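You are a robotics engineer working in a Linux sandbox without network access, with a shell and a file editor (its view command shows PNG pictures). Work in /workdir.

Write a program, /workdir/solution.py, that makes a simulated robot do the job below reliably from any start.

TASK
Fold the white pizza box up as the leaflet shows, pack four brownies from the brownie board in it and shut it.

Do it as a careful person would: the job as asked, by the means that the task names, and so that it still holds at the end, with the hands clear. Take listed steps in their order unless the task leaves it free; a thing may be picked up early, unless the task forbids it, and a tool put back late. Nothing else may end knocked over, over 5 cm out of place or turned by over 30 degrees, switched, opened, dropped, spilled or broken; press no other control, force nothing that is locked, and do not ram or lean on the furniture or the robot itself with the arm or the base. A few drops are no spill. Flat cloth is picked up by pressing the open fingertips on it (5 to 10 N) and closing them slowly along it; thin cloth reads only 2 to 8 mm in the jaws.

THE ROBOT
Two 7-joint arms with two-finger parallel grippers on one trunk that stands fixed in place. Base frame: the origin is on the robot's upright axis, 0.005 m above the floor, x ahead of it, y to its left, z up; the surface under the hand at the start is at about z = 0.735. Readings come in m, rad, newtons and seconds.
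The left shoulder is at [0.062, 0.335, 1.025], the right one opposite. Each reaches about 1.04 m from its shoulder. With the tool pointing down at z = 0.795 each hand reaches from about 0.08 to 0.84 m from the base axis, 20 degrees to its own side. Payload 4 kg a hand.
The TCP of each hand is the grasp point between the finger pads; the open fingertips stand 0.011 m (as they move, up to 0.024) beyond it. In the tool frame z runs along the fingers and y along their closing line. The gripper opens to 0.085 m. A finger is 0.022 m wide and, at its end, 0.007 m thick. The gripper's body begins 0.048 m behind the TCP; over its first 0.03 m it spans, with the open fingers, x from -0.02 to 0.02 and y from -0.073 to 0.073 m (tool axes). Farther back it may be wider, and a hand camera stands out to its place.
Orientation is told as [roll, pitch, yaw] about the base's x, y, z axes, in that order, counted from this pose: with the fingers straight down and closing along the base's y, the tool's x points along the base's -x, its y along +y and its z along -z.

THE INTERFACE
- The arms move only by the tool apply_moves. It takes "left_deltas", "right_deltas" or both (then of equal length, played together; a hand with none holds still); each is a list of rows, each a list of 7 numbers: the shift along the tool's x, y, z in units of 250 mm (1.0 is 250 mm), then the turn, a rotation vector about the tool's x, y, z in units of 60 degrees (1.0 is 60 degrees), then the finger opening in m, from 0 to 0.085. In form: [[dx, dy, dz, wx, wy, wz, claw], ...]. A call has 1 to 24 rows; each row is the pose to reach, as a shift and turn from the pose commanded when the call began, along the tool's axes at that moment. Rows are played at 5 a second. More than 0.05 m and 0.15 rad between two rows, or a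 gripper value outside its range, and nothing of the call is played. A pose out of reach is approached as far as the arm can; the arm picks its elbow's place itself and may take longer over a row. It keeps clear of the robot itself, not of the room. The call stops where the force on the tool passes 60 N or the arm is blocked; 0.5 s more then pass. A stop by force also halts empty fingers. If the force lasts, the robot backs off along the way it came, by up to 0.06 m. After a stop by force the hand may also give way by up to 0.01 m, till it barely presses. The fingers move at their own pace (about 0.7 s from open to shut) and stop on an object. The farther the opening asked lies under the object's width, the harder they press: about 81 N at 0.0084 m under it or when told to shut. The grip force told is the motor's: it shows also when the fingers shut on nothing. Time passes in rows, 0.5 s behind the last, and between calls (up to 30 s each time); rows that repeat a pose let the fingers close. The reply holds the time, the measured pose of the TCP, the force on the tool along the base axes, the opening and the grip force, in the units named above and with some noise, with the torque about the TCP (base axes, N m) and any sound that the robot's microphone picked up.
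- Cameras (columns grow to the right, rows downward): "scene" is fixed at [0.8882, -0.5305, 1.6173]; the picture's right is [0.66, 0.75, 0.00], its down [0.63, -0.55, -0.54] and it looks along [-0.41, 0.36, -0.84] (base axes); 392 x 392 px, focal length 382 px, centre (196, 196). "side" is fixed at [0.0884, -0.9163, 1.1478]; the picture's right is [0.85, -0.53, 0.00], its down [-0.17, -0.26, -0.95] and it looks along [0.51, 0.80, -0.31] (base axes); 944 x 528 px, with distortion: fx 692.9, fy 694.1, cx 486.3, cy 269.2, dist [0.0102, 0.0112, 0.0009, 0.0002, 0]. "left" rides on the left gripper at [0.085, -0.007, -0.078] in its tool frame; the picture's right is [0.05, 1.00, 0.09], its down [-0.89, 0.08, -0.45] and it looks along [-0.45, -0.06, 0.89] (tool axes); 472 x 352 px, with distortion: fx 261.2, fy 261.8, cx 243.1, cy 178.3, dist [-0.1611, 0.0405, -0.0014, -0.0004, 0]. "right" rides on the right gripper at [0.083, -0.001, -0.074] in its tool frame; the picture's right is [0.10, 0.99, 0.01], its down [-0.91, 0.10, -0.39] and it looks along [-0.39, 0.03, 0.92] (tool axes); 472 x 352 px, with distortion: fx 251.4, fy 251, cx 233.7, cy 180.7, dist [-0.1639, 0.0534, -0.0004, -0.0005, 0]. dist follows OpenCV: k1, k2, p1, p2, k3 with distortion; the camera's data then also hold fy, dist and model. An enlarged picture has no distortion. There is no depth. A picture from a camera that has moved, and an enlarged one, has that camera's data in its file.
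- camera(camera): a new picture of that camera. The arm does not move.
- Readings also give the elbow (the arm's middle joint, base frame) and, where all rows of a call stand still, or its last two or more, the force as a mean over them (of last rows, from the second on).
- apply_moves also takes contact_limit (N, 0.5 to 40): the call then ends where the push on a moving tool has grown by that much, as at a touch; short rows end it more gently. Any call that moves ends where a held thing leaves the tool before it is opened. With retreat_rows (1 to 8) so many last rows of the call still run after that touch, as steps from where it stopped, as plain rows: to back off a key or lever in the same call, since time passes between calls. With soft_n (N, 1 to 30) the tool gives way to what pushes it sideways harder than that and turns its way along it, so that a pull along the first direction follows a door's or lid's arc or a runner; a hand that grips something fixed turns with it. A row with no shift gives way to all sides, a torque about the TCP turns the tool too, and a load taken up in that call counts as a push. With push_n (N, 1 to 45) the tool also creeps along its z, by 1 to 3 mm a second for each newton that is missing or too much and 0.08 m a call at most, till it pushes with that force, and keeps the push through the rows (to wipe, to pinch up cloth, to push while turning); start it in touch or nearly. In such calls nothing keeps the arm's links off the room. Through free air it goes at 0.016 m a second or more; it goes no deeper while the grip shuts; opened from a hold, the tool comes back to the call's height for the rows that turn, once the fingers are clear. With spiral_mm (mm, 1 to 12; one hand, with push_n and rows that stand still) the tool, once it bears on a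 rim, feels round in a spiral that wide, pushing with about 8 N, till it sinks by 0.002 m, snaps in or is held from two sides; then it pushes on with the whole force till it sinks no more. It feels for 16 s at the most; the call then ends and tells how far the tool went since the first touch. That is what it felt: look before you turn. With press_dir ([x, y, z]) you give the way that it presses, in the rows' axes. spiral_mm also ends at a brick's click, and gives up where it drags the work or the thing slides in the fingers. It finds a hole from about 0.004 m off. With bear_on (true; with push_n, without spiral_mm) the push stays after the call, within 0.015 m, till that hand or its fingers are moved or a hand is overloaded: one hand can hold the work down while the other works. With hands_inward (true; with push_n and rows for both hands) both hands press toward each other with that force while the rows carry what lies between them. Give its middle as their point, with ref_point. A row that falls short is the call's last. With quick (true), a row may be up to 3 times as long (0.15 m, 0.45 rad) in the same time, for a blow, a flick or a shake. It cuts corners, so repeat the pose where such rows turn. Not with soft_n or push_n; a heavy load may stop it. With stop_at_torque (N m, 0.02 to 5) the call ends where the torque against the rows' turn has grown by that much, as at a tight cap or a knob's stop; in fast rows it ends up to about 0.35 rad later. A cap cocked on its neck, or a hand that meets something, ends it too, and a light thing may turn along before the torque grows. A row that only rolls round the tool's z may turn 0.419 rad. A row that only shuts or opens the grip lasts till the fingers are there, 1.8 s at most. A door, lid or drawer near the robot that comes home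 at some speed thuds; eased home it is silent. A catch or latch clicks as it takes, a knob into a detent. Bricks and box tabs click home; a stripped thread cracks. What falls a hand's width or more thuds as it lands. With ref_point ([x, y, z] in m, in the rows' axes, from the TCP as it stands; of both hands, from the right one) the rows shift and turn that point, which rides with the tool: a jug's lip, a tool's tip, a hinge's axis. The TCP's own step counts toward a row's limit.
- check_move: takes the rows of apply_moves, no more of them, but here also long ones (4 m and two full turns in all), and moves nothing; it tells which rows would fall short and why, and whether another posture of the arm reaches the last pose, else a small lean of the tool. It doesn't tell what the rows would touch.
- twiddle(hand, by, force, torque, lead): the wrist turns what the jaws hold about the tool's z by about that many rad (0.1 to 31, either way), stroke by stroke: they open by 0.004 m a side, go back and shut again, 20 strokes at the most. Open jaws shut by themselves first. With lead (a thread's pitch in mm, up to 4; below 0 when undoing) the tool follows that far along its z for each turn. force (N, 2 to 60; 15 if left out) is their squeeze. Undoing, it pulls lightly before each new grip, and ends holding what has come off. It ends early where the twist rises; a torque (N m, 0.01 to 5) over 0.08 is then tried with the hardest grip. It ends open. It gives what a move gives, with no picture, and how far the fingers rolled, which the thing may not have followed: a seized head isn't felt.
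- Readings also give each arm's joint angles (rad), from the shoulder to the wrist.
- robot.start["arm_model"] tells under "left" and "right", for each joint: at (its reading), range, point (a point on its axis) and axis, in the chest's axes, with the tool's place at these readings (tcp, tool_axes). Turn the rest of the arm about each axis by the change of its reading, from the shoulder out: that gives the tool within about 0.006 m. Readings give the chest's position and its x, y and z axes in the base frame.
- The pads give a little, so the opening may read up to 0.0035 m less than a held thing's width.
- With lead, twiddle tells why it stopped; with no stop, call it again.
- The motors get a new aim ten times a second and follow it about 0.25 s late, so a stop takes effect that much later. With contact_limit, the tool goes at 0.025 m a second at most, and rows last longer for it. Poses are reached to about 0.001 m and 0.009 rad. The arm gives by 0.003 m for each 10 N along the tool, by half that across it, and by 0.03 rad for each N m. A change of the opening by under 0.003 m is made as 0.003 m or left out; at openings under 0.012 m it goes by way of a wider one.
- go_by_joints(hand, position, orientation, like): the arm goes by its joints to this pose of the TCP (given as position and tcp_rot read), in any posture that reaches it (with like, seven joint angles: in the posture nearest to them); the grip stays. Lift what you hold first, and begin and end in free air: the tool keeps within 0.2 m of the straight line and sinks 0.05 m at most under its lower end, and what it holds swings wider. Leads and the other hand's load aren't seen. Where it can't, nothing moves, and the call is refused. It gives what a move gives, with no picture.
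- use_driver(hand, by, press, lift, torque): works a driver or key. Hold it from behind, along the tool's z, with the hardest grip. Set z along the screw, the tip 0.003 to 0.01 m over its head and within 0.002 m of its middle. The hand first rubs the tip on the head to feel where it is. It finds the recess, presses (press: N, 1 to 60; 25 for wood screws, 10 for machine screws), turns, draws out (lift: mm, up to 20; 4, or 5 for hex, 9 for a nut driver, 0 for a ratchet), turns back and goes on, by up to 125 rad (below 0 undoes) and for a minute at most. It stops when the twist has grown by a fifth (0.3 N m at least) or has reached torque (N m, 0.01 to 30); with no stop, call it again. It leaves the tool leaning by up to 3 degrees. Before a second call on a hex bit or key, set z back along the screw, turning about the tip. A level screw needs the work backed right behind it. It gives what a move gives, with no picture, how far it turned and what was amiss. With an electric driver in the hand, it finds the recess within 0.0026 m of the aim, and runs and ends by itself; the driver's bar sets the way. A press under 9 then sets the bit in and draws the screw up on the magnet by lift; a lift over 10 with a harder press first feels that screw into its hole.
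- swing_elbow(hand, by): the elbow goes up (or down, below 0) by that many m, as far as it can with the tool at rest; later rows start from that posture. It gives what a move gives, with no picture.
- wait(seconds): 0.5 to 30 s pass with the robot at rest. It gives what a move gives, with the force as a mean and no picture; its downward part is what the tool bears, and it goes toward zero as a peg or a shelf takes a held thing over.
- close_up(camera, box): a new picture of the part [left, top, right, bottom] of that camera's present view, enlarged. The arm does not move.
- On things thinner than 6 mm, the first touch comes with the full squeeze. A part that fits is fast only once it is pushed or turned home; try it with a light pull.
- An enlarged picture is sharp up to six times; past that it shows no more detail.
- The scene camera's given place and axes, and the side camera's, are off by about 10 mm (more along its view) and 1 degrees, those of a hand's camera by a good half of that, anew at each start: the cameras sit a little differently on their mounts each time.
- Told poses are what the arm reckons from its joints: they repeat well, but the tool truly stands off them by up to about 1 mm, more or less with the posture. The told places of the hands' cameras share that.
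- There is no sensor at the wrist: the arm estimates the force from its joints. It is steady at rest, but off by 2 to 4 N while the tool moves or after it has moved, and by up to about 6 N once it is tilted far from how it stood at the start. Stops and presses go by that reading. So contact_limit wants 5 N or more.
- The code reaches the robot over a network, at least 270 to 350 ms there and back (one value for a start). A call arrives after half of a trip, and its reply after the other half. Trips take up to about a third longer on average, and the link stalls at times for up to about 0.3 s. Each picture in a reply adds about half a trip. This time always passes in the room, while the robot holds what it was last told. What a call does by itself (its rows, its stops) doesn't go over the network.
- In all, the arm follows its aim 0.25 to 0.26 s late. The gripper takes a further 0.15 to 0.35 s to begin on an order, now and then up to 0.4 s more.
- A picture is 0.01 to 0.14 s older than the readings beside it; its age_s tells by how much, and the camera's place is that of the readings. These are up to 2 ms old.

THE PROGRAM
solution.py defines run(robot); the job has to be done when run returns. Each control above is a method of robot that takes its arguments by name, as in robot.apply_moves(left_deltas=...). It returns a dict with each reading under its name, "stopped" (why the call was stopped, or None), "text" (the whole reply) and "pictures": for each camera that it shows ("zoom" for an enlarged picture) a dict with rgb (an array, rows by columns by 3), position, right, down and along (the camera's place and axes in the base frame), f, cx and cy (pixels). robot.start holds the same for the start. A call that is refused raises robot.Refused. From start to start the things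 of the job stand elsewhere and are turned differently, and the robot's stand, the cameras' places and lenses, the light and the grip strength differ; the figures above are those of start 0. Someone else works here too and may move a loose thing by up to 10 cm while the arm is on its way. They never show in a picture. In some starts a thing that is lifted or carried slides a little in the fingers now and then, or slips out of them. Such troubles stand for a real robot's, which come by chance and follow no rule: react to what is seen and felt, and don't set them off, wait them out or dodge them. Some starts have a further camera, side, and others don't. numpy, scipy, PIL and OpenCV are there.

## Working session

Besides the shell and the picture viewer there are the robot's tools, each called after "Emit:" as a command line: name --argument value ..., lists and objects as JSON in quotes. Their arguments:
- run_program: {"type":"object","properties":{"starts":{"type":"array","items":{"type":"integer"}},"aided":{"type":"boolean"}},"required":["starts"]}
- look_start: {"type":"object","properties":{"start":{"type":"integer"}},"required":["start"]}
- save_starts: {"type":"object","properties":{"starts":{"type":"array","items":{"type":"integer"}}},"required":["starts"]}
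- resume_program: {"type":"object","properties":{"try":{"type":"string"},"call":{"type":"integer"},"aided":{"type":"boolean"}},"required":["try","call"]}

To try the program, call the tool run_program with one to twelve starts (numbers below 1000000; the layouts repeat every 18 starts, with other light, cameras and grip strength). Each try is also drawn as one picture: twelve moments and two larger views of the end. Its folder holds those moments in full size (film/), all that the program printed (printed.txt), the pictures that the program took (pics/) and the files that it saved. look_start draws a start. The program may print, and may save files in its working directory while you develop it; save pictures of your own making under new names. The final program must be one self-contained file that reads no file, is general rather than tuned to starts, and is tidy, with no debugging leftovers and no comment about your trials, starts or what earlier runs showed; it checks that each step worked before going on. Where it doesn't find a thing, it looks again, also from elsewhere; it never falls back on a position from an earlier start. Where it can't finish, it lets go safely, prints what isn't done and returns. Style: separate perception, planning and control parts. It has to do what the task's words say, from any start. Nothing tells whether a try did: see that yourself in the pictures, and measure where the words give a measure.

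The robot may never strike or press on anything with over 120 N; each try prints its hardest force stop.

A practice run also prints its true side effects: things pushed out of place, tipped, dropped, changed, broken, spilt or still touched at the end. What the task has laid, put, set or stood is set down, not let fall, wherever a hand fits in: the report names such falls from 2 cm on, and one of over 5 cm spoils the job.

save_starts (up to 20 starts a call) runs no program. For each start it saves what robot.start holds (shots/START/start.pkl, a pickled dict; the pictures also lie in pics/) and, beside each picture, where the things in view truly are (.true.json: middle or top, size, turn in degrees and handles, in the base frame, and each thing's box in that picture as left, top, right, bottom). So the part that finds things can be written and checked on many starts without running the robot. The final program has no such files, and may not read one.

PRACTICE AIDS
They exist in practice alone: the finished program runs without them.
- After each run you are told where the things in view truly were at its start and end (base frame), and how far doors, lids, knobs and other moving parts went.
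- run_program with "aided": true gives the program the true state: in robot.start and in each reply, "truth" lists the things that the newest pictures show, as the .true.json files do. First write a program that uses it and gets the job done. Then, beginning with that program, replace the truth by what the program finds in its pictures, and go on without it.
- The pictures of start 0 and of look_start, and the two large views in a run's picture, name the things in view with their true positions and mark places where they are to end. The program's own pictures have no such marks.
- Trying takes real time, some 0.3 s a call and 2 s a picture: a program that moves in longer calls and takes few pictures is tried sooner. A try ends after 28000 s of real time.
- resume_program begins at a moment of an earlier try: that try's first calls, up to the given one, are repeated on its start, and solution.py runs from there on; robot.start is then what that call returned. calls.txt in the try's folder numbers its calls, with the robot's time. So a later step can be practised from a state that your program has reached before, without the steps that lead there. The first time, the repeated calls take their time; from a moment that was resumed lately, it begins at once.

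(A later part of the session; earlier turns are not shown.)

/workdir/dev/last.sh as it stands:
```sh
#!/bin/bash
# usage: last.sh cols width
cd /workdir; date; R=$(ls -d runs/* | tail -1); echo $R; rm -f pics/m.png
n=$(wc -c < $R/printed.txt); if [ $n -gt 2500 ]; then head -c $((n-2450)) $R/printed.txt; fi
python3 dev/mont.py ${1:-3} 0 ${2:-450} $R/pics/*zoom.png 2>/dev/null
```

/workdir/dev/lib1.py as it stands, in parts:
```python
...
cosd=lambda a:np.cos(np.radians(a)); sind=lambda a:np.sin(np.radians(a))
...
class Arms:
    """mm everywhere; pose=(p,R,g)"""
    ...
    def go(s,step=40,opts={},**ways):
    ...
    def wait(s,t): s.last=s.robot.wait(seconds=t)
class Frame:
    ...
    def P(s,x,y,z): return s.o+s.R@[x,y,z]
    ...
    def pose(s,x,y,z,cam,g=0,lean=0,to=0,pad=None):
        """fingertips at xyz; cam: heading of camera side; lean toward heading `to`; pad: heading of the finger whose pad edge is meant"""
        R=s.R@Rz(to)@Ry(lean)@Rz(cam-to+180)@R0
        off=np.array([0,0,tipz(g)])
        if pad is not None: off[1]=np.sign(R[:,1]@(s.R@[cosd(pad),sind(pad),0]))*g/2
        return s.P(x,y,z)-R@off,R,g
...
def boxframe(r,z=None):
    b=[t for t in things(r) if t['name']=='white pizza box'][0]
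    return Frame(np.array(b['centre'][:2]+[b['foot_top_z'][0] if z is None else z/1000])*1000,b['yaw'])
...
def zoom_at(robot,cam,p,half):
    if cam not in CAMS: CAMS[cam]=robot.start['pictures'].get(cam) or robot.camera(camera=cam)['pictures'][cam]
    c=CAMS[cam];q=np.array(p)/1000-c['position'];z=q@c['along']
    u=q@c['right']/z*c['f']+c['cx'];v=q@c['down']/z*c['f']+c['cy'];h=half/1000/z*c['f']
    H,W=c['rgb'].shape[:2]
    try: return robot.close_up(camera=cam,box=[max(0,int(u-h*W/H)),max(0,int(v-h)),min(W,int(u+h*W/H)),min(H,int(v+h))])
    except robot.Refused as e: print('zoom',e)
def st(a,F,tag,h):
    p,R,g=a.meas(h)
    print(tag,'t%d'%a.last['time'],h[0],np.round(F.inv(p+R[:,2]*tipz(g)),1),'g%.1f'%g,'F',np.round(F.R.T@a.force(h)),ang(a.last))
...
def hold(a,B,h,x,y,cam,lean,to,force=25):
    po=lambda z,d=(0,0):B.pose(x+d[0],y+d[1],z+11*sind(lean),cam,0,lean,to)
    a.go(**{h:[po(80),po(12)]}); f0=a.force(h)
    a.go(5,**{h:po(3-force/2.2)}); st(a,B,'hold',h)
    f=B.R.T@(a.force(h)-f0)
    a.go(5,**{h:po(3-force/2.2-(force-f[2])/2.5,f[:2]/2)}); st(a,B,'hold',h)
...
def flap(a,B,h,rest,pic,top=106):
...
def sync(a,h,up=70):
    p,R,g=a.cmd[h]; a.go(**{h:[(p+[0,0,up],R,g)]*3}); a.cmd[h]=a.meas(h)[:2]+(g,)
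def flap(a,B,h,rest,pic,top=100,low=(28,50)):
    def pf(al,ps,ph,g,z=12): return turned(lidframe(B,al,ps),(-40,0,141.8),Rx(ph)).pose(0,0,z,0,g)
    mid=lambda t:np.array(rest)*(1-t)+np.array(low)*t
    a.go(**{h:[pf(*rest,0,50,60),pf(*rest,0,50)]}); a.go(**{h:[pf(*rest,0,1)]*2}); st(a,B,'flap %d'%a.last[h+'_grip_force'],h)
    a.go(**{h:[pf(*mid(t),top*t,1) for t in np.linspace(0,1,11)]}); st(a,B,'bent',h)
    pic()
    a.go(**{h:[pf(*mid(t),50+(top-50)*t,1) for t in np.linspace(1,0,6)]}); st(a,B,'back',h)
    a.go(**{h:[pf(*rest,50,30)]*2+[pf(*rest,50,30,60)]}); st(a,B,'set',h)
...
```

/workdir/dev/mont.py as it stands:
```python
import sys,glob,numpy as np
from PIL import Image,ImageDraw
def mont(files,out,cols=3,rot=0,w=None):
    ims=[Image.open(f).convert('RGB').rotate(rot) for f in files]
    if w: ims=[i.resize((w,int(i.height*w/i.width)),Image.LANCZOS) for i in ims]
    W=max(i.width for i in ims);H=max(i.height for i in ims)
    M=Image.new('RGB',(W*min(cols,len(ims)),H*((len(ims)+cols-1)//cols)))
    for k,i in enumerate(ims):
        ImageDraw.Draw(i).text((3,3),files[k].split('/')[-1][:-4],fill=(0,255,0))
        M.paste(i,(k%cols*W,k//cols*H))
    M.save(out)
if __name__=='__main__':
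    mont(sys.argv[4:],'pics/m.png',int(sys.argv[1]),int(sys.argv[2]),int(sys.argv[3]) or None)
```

Emit:
resume_program --try "037_start2" --call 152 --aided true

```text
start 2: the program crashed; ended at 379 s after 19 calls; force stops 0; side effects: treat box lid is still touched; picture: runs/039_start2/film.png
truly, at the start (base frame, m): white pizza box middle [0.477, 0.198, 0.736], turned -92.0 degrees; brownie middle [0.445, -0.04, 0.761], turned -142.0 degrees; white pizza box inside top [0.479, 0.198, 0.737], turned -92.0 degrees; brownie middle [0.418, -0.147, 0.761], turned 60.0 degrees; brownie middle [0.503, -0.207, 0.761], turned -26.0 degrees; brownie middle [0.539, -0.077, 0.761], turned -102.0 degrees; brownie board middle [0.472, -0.126, 0.741], turned 67.0 degrees; white pizza box back wall middle [0.575, 0.194, 0.736], turned to -0.0 degrees (shut 90.0, open 0.0); white pizza box right side middle [0.473, 0.09, 0.736], turned to 0.0 degrees (shut 90.0, open 0.0); white pizza box right back ear middle [0.57, 0.086, 0.736], turned to 0.0 degrees (shut 90.0, open 0.0); box leaflet middle [0.759, -0.16, 0.867], turned -87.0 degrees; white pizza box front wall middle [0.379, 0.202, 0.736], turned to -0.0 degrees (shut 90.0, open 0.0); white pizza box left side middle [0.481, 0.306, 0.736], turned to 0.0 degrees (shut 90.0, open 0.0); white pizza box left back ear middle [0.579, 0.302, 0.736], turned to 0.0 degrees (shut 90.0, open 0.0); white pizza box lid middle [0.668, 0.191, 0.736], turned to 0.0 degrees (shut 90.0, open 0.0); white pizza box right front ear middle [0.372, 0.094, 0.736], turned to -0.0 degrees (shut 90.0, open 0.0)
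truly, at the end (base frame, m): white pizza box middle [0.44, 0.155, 0.736], turned -29.0 degrees; brownie middle [0.445, -0.04, 0.761], turned -142.0 degrees; brownie middle [0.418, -0.147, 0.761], turned 60.0 degrees; brownie middle [0.503, -0.207, 0.761], turned -26.0 degrees; brownie middle [0.539, -0.077, 0.761], turned -102.0 degrees; white pizza box lid flap middle [0.413, 0.107, 0.851], turned to 48.9 degrees (shut 90.0, open 0.0); white pizza box back wall middle [0.479, 0.224, 0.758], turned to 83.7 degrees (shut 90.0, open 0.0); white pizza box lid middle [0.45, 0.174, 0.817], turned to 63.6 degrees (shut 90.0, open 0.0); white pizza box right back ear middle [0.53, 0.188, 0.758], turned to 92.6 degrees (shut 90.0, open 0.0); white pizza box left back ear middle [0.421, 0.249, 0.758], turned to 92.6 degrees (shut 90.0, open 0.0); white pizza box wall top middle [0.404, 0.091, 0.779], turned to 83.9 degrees (shut 90.0, open 0.0); white pizza box right lid wing middle [0.516, 0.124, 0.805], turned to 92.6 degrees (shut 90.0, open 0.0); white pizza box left lid wing middle [0.374, 0.204, 0.805], turned to 92.1 degrees (shut 90.0, open 0.0); white pizza box right side middle [0.516, 0.113, 0.758], turned to 88.7 degrees (shut 90.0, open 0.0); white pizza box left side middle [0.364, 0.198, 0.758], turned to 88.7 degrees (shut 90.0, open 0.0); white pizza box inner wall middle [0.406, 0.094, 0.759], turned to 95.1 degrees (shut 90.0, open 0.0)
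truly, parts that move: white pizza box back wall turns from 90 (shut) to 0 (open) degrees: -0 at the start, -0 to 90.8 on the way, 83.7 at the end; white pizza box right side turns from 90 (shut) to 0 (open) degrees: 0 at the start, 0 to 88.7 on the way, 88.7 at the end; white pizza box right back ear turns from 90 (shut) to 0 (open) degrees: 0 at the start, 0 to 95.7 on the way, 92.6 at the end; white pizza box front wall turns from 90 (shut) to 0 (open) degrees: -0 at the start, -0 to 90.6 on the way, 90.6 at the end; white pizza box left side turns from 90 (shut) to 0 (open) degrees: 0 at the start, 0 to 88.7 on the way, 88.7 at the end; white pizza box left back ear turns from 90 (shut) to 0 (open) degrees: 0 at the start, 0 to 95.7 on the way, 92.6 at the end; white pizza box lid turns from 90 (shut) to 0 (open) degrees: 0 at the start, 0 to 63.6 on the way, 63.6 at the end; white pizza box right front ear turns from 90 (shut) to 0 (open) degrees: -0 at the start, -0 to -0 on the way, -0 at the end
OFF right 17 0
hold t349 r [25.9  0.4  6.1] g0.0 F [ -1. -10.  22.]  box 449 171 y-29 t0 BW=39 FW=89 IW=95 LBE=92 LFE=89 LS=88 RBE=92 RS=88 WT=83
hold t350 r [25.9  0.5  6.1] g0.0 F [-1. -3. 23.]  box 449 171 y-29 t0
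flap 33 t353 l [-39.3 158.6 174.3] g3.2 F [-0.  1. -0.]  box 449 171 y-29 t0 BW=34 L=37 LLW=92
OFF left 6 5
bent t356 l [-38.1 192.9 141. ] g3.2 F [-5.  4. 17.]  box 449 171 y-29 t0 BW=30 L=18 LF=94
back t359 l [-38.8 148.1 172.9] g2.7 F [0. 1. 2.]  box 449 170 y-29 t0 BW=33 L=37 LF=50
set t362 l [-40.2 122.2 214.2] g30.0 F [-0.  2. -1.]  box 449 171 y-29 t0
stop t368 r [ -0.  -84.4  19.9] g0.0 F [ 1. -1. -1.]  box 448 169 y-29 t0 RLW=92
push t371 l [  1.8 122.5  24.6] g0.0 F [ 1.  2. -1.]  box 448 168 y-29 t1 BW=62 L=54
push t373 l [ 0.7 84.  40.4] g0.0 F [1. 7. 1.]  box 446 167 y-29 t4 BW=90 L=47
lean t375 l [ 0.  87.7 41.8] g0.0 F [ 1. 10.  3.]  box 445 164 y-29 t2 L=57 LBE=94 LF=49 RBE=94
NOTE 379.1 ['right hand out of reach, approached as far as the arm can: row 6 (row 6: the arm would meet the other arm; short by 0.007 m and 0.0 rad)']
Traceback (most recent call last):
  File "solution.py", line 516, in run
    shut(a,B,pic)
    ~~~~^^^^^^^^^
  File "solution.py", line 499, in shut
    a.go(right=[pr(-110,40),pr(-110,150,30),pt(138,54)]); st(a,B,'over','right')
    ~~~~^^^^^^^^^^^^^^^^^^^^^^^^^^^^^^^^^^^^^^^^^^^^^^^^
  File "solution.py", line 41, in go
    if 'out of reach' in s.last['text'] or 'passed its limit' in s.last['text']: raise SystemError('reach')
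                                                                                 ^^^^^^^^^^^^^^^^^^^^^^^^^^
SystemError: reach
```

```bash
cd /workdir && dev/last.sh 3 420
```

```text
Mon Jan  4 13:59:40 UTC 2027
runs/039_start2
```

View /workdir/pics/m.png

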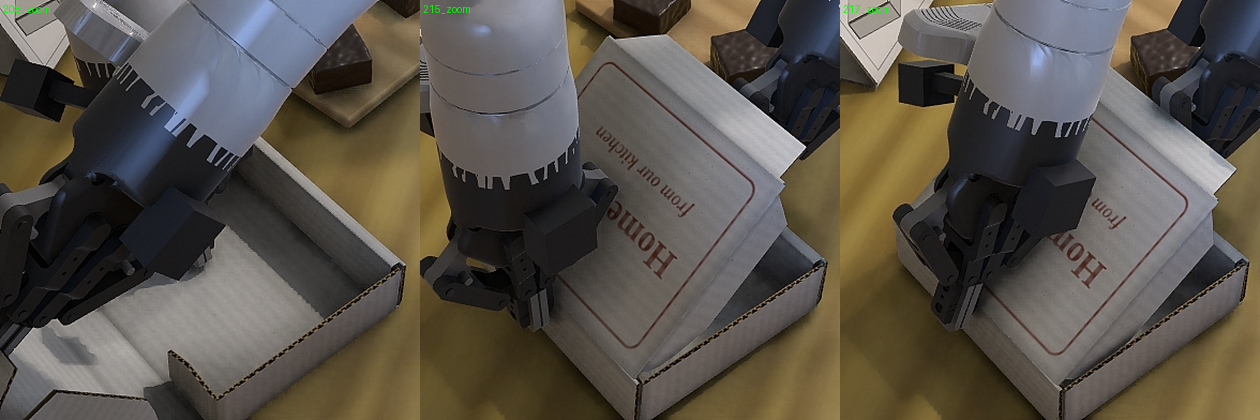

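```bash
cd /workdir && cat >> dev/lib1.py <<'EOF'
def shut(a,B,pic):
    pr=lambda y,z,ln=45:B.pose(0,y-7*cosd(ln),z-7*sind(ln),0,0,ln,-90)
    pl=lambda y,z,ln=0:B.pose(0,y+7*cosd(ln),z-7*sind(ln),0,0,ln,90)
    a.go(left=[pl(120,240),pl(250,220),pl(250,8)],right=[pr(-20,110,15),pr(-100,90),pr(-100,25),pr(-78,25)]); st(a,B,'stop','right')
    a.go(15,left=pl(115,24)); st(a,B,'push','left')
    a.go(8,left=[pl(100,29),pl(88,34),pl(75,35)]); st(a,B,'push','left')
    a.go(6,left=[pl(75,47),pl(66,51)]); st(a,B,'climb','left')
    a.go(6,left=[pl(46,58)]); st(a,B,'climb','left')
    pic()
    def pt(ps,ph,ln=30,d=20): return pr(76.5+141.8*cosd(ps)+d*cosd(ps+ph)+1.5*sind(ps+ph),44.5+141.8*sind(ps)+d*sind(ps+ph)-1.5*cosd(ps+ph),ln)
    a.go(right=[pr(-115,40),pr(-115,135,30),pt(143,50)]); st(a,B,'over','right')
    a.go(10,right=[pt(150,50),pt(159,50)]); st(a,B,'touch','right')
    a.go(20,left=[pl(55,75),pl(100,60),pl(100,30),pl(77,30)]); st(a,B,'behind','left')
    a.go(5,right=[pt(159,p) for p in (70,85,100,112)]); st(a,B,'tuck','right')
    pic()
    a.go(5,right=[pt(164,112),pt(169,108)]); st(a,B,'in','right')
    pic()
    a.go(15,right=[pr(-90,55,30),pr(-90,110,20)]); st(a,B,'free','right')
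    a.go(15,right=[pr(-48,100,15),pr(-48,60,15)]); a.go(5,right=pr(-48,44,15)); st(a,B,'down','right')
    a.go(left=pl(130,100),right=pr(-80,110,15)); st(a,B,'end','right')
    pic()
EOF
cat dev/lib1.py > solution.py; cat >> solution.py <<'EOF'
def run(robot):
    a=Arms(robot); B=boxframe(robot.start)
    pic=lambda:zoom_at(robot,'scene',B.P(0,0,70),130)
    sync(a,'right'); a.go(right=[B.pose(25,-20,100,c,0,20,0) for c in (180,90,0)]); hold(a,B,'right',25,0,0,20,0,30)
    flap(a,B,'left',(38.5,72),pic)
    a.go(right=B.pose(25,0,90,0,0,20,0)); B=boxframe(a.last)
    shut(a,B,pic)
    a.wait(20); st(a,B,'later','right')
EOF
```

```text
(no output)
```

Emit:
resume_program --try "037_start2" --call 152 --aided true

```text
start 2: the program ran to its end; ended at 424 s after 33 calls; force stops 0; side effects: none; picture: runs/040_start2/film.png
truly, at the start (base frame, m): white pizza box middle [0.477, 0.198, 0.736], turned -92.0 degrees; brownie middle [0.445, -0.04, 0.761], turned -142.0 degrees; white pizza box inside top [0.479, 0.198, 0.737], turned -92.0 degrees; brownie middle [0.418, -0.147, 0.761], turned 60.0 degrees; brownie middle [0.503, -0.207, 0.761], turned -26.0 degrees; brownie middle [0.539, -0.077, 0.761], turned -102.0 degrees; brownie board middle [0.472, -0.126, 0.741], turned 67.0 degrees; white pizza box back wall middle [0.575, 0.194, 0.736], turned to -0.0 degrees (shut 90.0, open 0.0); white pizza box right side middle [0.473, 0.09, 0.736], turned to 0.0 degrees (shut 90.0, open 0.0); white pizza box right back ear middle [0.57, 0.086, 0.736], turned to 0.0 degrees (shut 90.0, open 0.0); box leaflet middle [0.759, -0.16, 0.867], turned -87.0 degrees; white pizza box front wall middle [0.379, 0.202, 0.736], turned to -0.0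 degrees (shut 90.0, open 0.0); white pizza box left side middle [0.481, 0.306, 0.736], turned to 0.0 degrees (shut 90.0, open 0.0); white pizza box left back ear middle [0.579, 0.302, 0.736], turned to 0.0 degrees (shut 90.0, open 0.0); white pizza box lid middle [0.668, 0.191, 0.736], turned to 0.0 degrees (shut 90.0, open 0.0); white pizza box right front ear middle [0.372, 0.094, 0.736], turned to -0.0 degrees (shut 90.0, open 0.0)
truly, at the end (base frame, m): white pizza box middle [0.415, 0.111, 0.736], turned -29.0 degrees; brownie middle [0.445, -0.04, 0.761], turned -142.0 degrees; white pizza box inside top [0.416, 0.112, 0.737], turned -29.0 degrees; brownie middle [0.418, -0.147, 0.761], turned 60.0 degrees; brownie middle [0.503, -0.207, 0.761], turned -26.0 degrees; brownie middle [0.539, -0.077, 0.761], turned -102.0 degrees; white pizza box wall top middle [0.379, 0.046, 0.779], turned to 83.8 degrees (shut 90.0, open 0.0); white pizza box lid middle [0.465, 0.199, 0.84], turned to 43.3 degrees (shut 90.0, open 0.0); white pizza box inner wall middle [0.381, 0.05, 0.759], turned to 95.2 degrees (shut 90.0, open 0.0); white pizza box front wall middle [0.378, 0.044, 0.758], turned to 89.3 degrees (shut 90.0, open 0.0); white pizza box lid flap middle [0.456, 0.183, 0.921], turned to 52.9 degrees (shut 90.0, open 0.0); white pizza box right front ear middle [0.432, 0.017, 0.758], turned to 89.6 degrees (shut 90.0, open 0.0); white pizza box left lid wing middle [0.386, 0.224, 0.842], turned to 92.0 degrees (shut 90.0, open 0.0); white pizza box right lid wing middle [0.527, 0.145, 0.842], turned to 92.6 degrees (shut 90.0, open 0.0); white pizza box left side middle [0.339, 0.153, 0.758], turned to 88.7 degrees (shut 90.0, open 0.0); white pizza box right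 side middle [0.491, 0.068, 0.758], turned to 88.7 degrees (shut 90.0, open 0.0)
truly, parts that move: white pizza box back wall turns from 90 (shut) to 0 (open) degrees: -0 at the start, -0 to 91.9 on the way, 53.3 at the end; white pizza box right side turns from 90 (shut) to 0 (open) degrees: 0 at the start, 0 to 88.7 on the way, 88.7 at the end; white pizza box right back ear turns from 90 (shut) to 0 (open) degrees: 0 at the start, 0 to 124.8 on the way, 92.4 at the end; white pizza box front wall turns from 90 (shut) to 0 (open) degrees: -0 at the start, -0 to 90.6 on the way, 89.3 at the end; white pizza box left side turns from 90 (shut) to 0 (open) degrees: 0 at the start, 0 to 88.7 on the way, 88.7 at the end; white pizza box left back ear turns from 90 (shut) to 0 (open) degrees: 0 at the start, 0 to 124.8 on the way, 92.4 at the end; white pizza box lid turns from 90 (shut) to 0 (open) degrees: 0 at the start, 0 to 54 on the way, 43.3 at the end; white pizza box right front ear turns from 90 (shut) to 0 (open) degrees: -0 at the start, -0 to 89.6 on the way, 89.6 at the end
OFF right 17 0
hold t355 r [25.4  0.7  6.1] g0.0 F [-1. -8. 19.]  box 449 171 y-29 t0 BW=39 FW=89 IW=95 LBE=92 LFE=89 LS=88 RBE=92 RS=88 WT=83
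hold t356 r [25.4  0.8  6.1] g0.0 F [-2. -4. 21.]  box 449 171 y-29 t0
flap 80 t360 l [-39.6 157.9 174.2] g2.7 F [0. 1. 1.]  box 449 171 y-29 t0 BW=34 L=37 LLW=92
bent t363 l [-38.5 194.  136.8] g2.7 F [-3. -1.  1.]  box 449 171 y-29 t0 BW=25 L=24 LF=99
back t366 l [-39.3 147.8 173.3] g2.7 F [ 1.  2. -1.]  box 449 171 y-29 t0 BW=33 L=38 LF=50
set t368 l [-39.8 122.7 214.4] g30.0 F [ 2.  1. -0.]  box 449 171 y-29 t0
stop t374 r [  0.4 -82.9  20.2] g0.0 F [-1. -1. -2.]  box 448 170 y-29 t0 RLW=92
push t377 l [  1.  123.1  23.8] g0.0 F [0. 3. 2.]  box 447 168 y-29 t0 BW=62 L=54
push t379 l [ 0.7 85.1 35.6] g0.0 F [1. 6. 2.]  box 446 166 y-29 t1 BW=90 L=46
climb t380 l [ 1.4 79.8 52.7] g0.0 F [ 0. 12.  1.]  box 447 166 y-29 t8 LBE=94 RBE=94
climb t382 l [ 1.4 69.7 64.1] g0.0 F [-0. 27.  9.]  box 444 162 y-29 t12 LBE=121 LFE=91 RBE=121
over t385 r [  0.2 -63.1 122.9] g0.0 F [ 0. -3. -2.]  box 422 121 y-29 t0 BW=65 L=49 LBE=92 RBE=92
touch t387 r [  0.2 -80.1  83. ] g0.0 F [ 1.  0. -1.]  box 421 121 y-29 t0
behind t389 l [ 1.  84.7 29.6] g0.0 F [1. 2. 1.]  box 417 115 y-29 t0 BW=55 L=45
tuck t391 r [  0.5 -63.1  71.4] g0.0 F [ 0. -2. -1.]  box 417 114 y-29 t0
in t394 r [ -0.  -68.4  47.4] g0.0 F [-1. -2. -2.]  box 417 114 y-29 t0
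free t397 r [ -0.3 -96.7 107.2] g0.0 F [-1.  0. -2.]  box 417 113 y-29 t0
down t400 r [  0.1 -55.3  41.6] g0.0 F [ 0. -1. -1.]  box 415 111 y-29 t0 BW=53
end t402 r [ -0.1 -87.5 108.2] g0.0 F [ 0.  0. -2.]  box 415 111 y-29 t0 L=43 LF=52
later t423 r [ -0.  -87.2 107.8] g0.0 F [ 0.  0. -2.]  box 415 111 y-29 t0
```

```bash
cd /workdir && dev/last.sh 3 420
```

```text
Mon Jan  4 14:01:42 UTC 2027
runs/040_start2
```

View /workdir/pics/m.png

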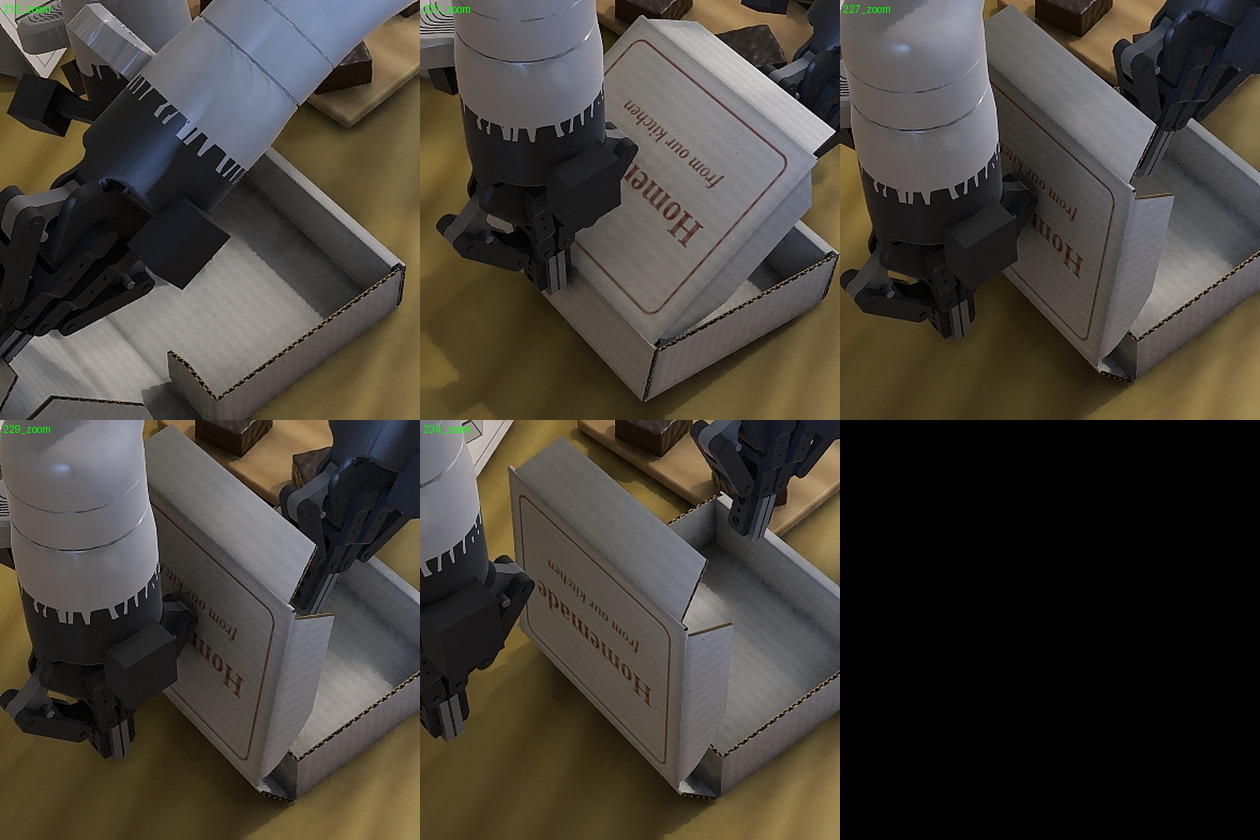

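```bash
cd /workdir; ls; ls dev; wc -l dev/lib1.py solution.py; cat dev/lib1.py
```

```text
dev
pics
runs
shots
solution.py
start0
last.sh
lib0.py
lib1.py
mont.py
  529 dev/lib1.py
  537 solution.py
 1066 total
import numpy as np, pickle, json
from scipy.spatial.transform import Rotation as Rot
np.set_printoptions(suppress=True,precision=3,linewidth=200)
R0=np.diag([-1.,1,-1]); HANDS=('left','right')
def Rz(a): return Rot.from_euler('z',a,degrees=True).as_matrix()
def Ry(a): return Rot.from_euler('y',a,degrees=True).as_matrix()
def Rx(a): return Rot.from_euler('x',a,degrees=True).as_matrix()
cosd=lambda a:np.cos(np.radians(a)); sind=lambda a:np.sin(np.radians(a))
def tipz(w): return np.sqrt(57.15**2-(w/2-4.9)**2)-32.5
class Arms:
    """mm everywhere; pose=(p,R,g)"""
    def __init__(s,robot):
        s.robot=robot; s.last=robot.start
        s.cmd={h:s.meas(h) for h in HANDS}
    def meas(s,h):
        return np.array(s.last[h+'_position'])*1000, Rot.from_euler('xyz',s.last[h+'_tcp_rot']).as_matrix()@R0, float(np.clip(s.last[h+'_width']*1000,0,85))
    def force(s,h): return np.array(s.last[h+'_ft_force'])
    def rows(s,h,poses):
        p0,r0,_=s.cmd[h]
        return [list(r0.T@(p-p0)/250)+list(Rot.from_matrix(r0.T@r).as_rotvec()/np.radians(60))+[float(g)/1000] for p,r,g in poses]
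    def dense(s,h,way,step,turn=0.14):
        out=[];p0,r0,g0=s.cmd[h]
        for p,r,g in way:
            w=Rot.from_matrix(r0.T@r).as_rotvec()
            n=max(1,int(np.ceil(max(np.linalg.norm(p-p0)/step,np.linalg.norm(w)/turn))))
            out+=[(p0+(p-p0)*i/n,r0@Rot.from_rotvec(w*i/n).as_matrix(),g) for i in range(1,n+1)]
            p0,r0=p,r
        return out
    def go(s,step=40,opts={},**ways):
        paths={h:s.dense(h,w if isinstance(w,list) else [w],step) for h,w in ways.items()}
        n=max(len(v) for v in paths.values())
        paths={h:v+[v[-1]]*(n-len(v)) for h,v in paths.items()}
        for i in range(0,n,22):
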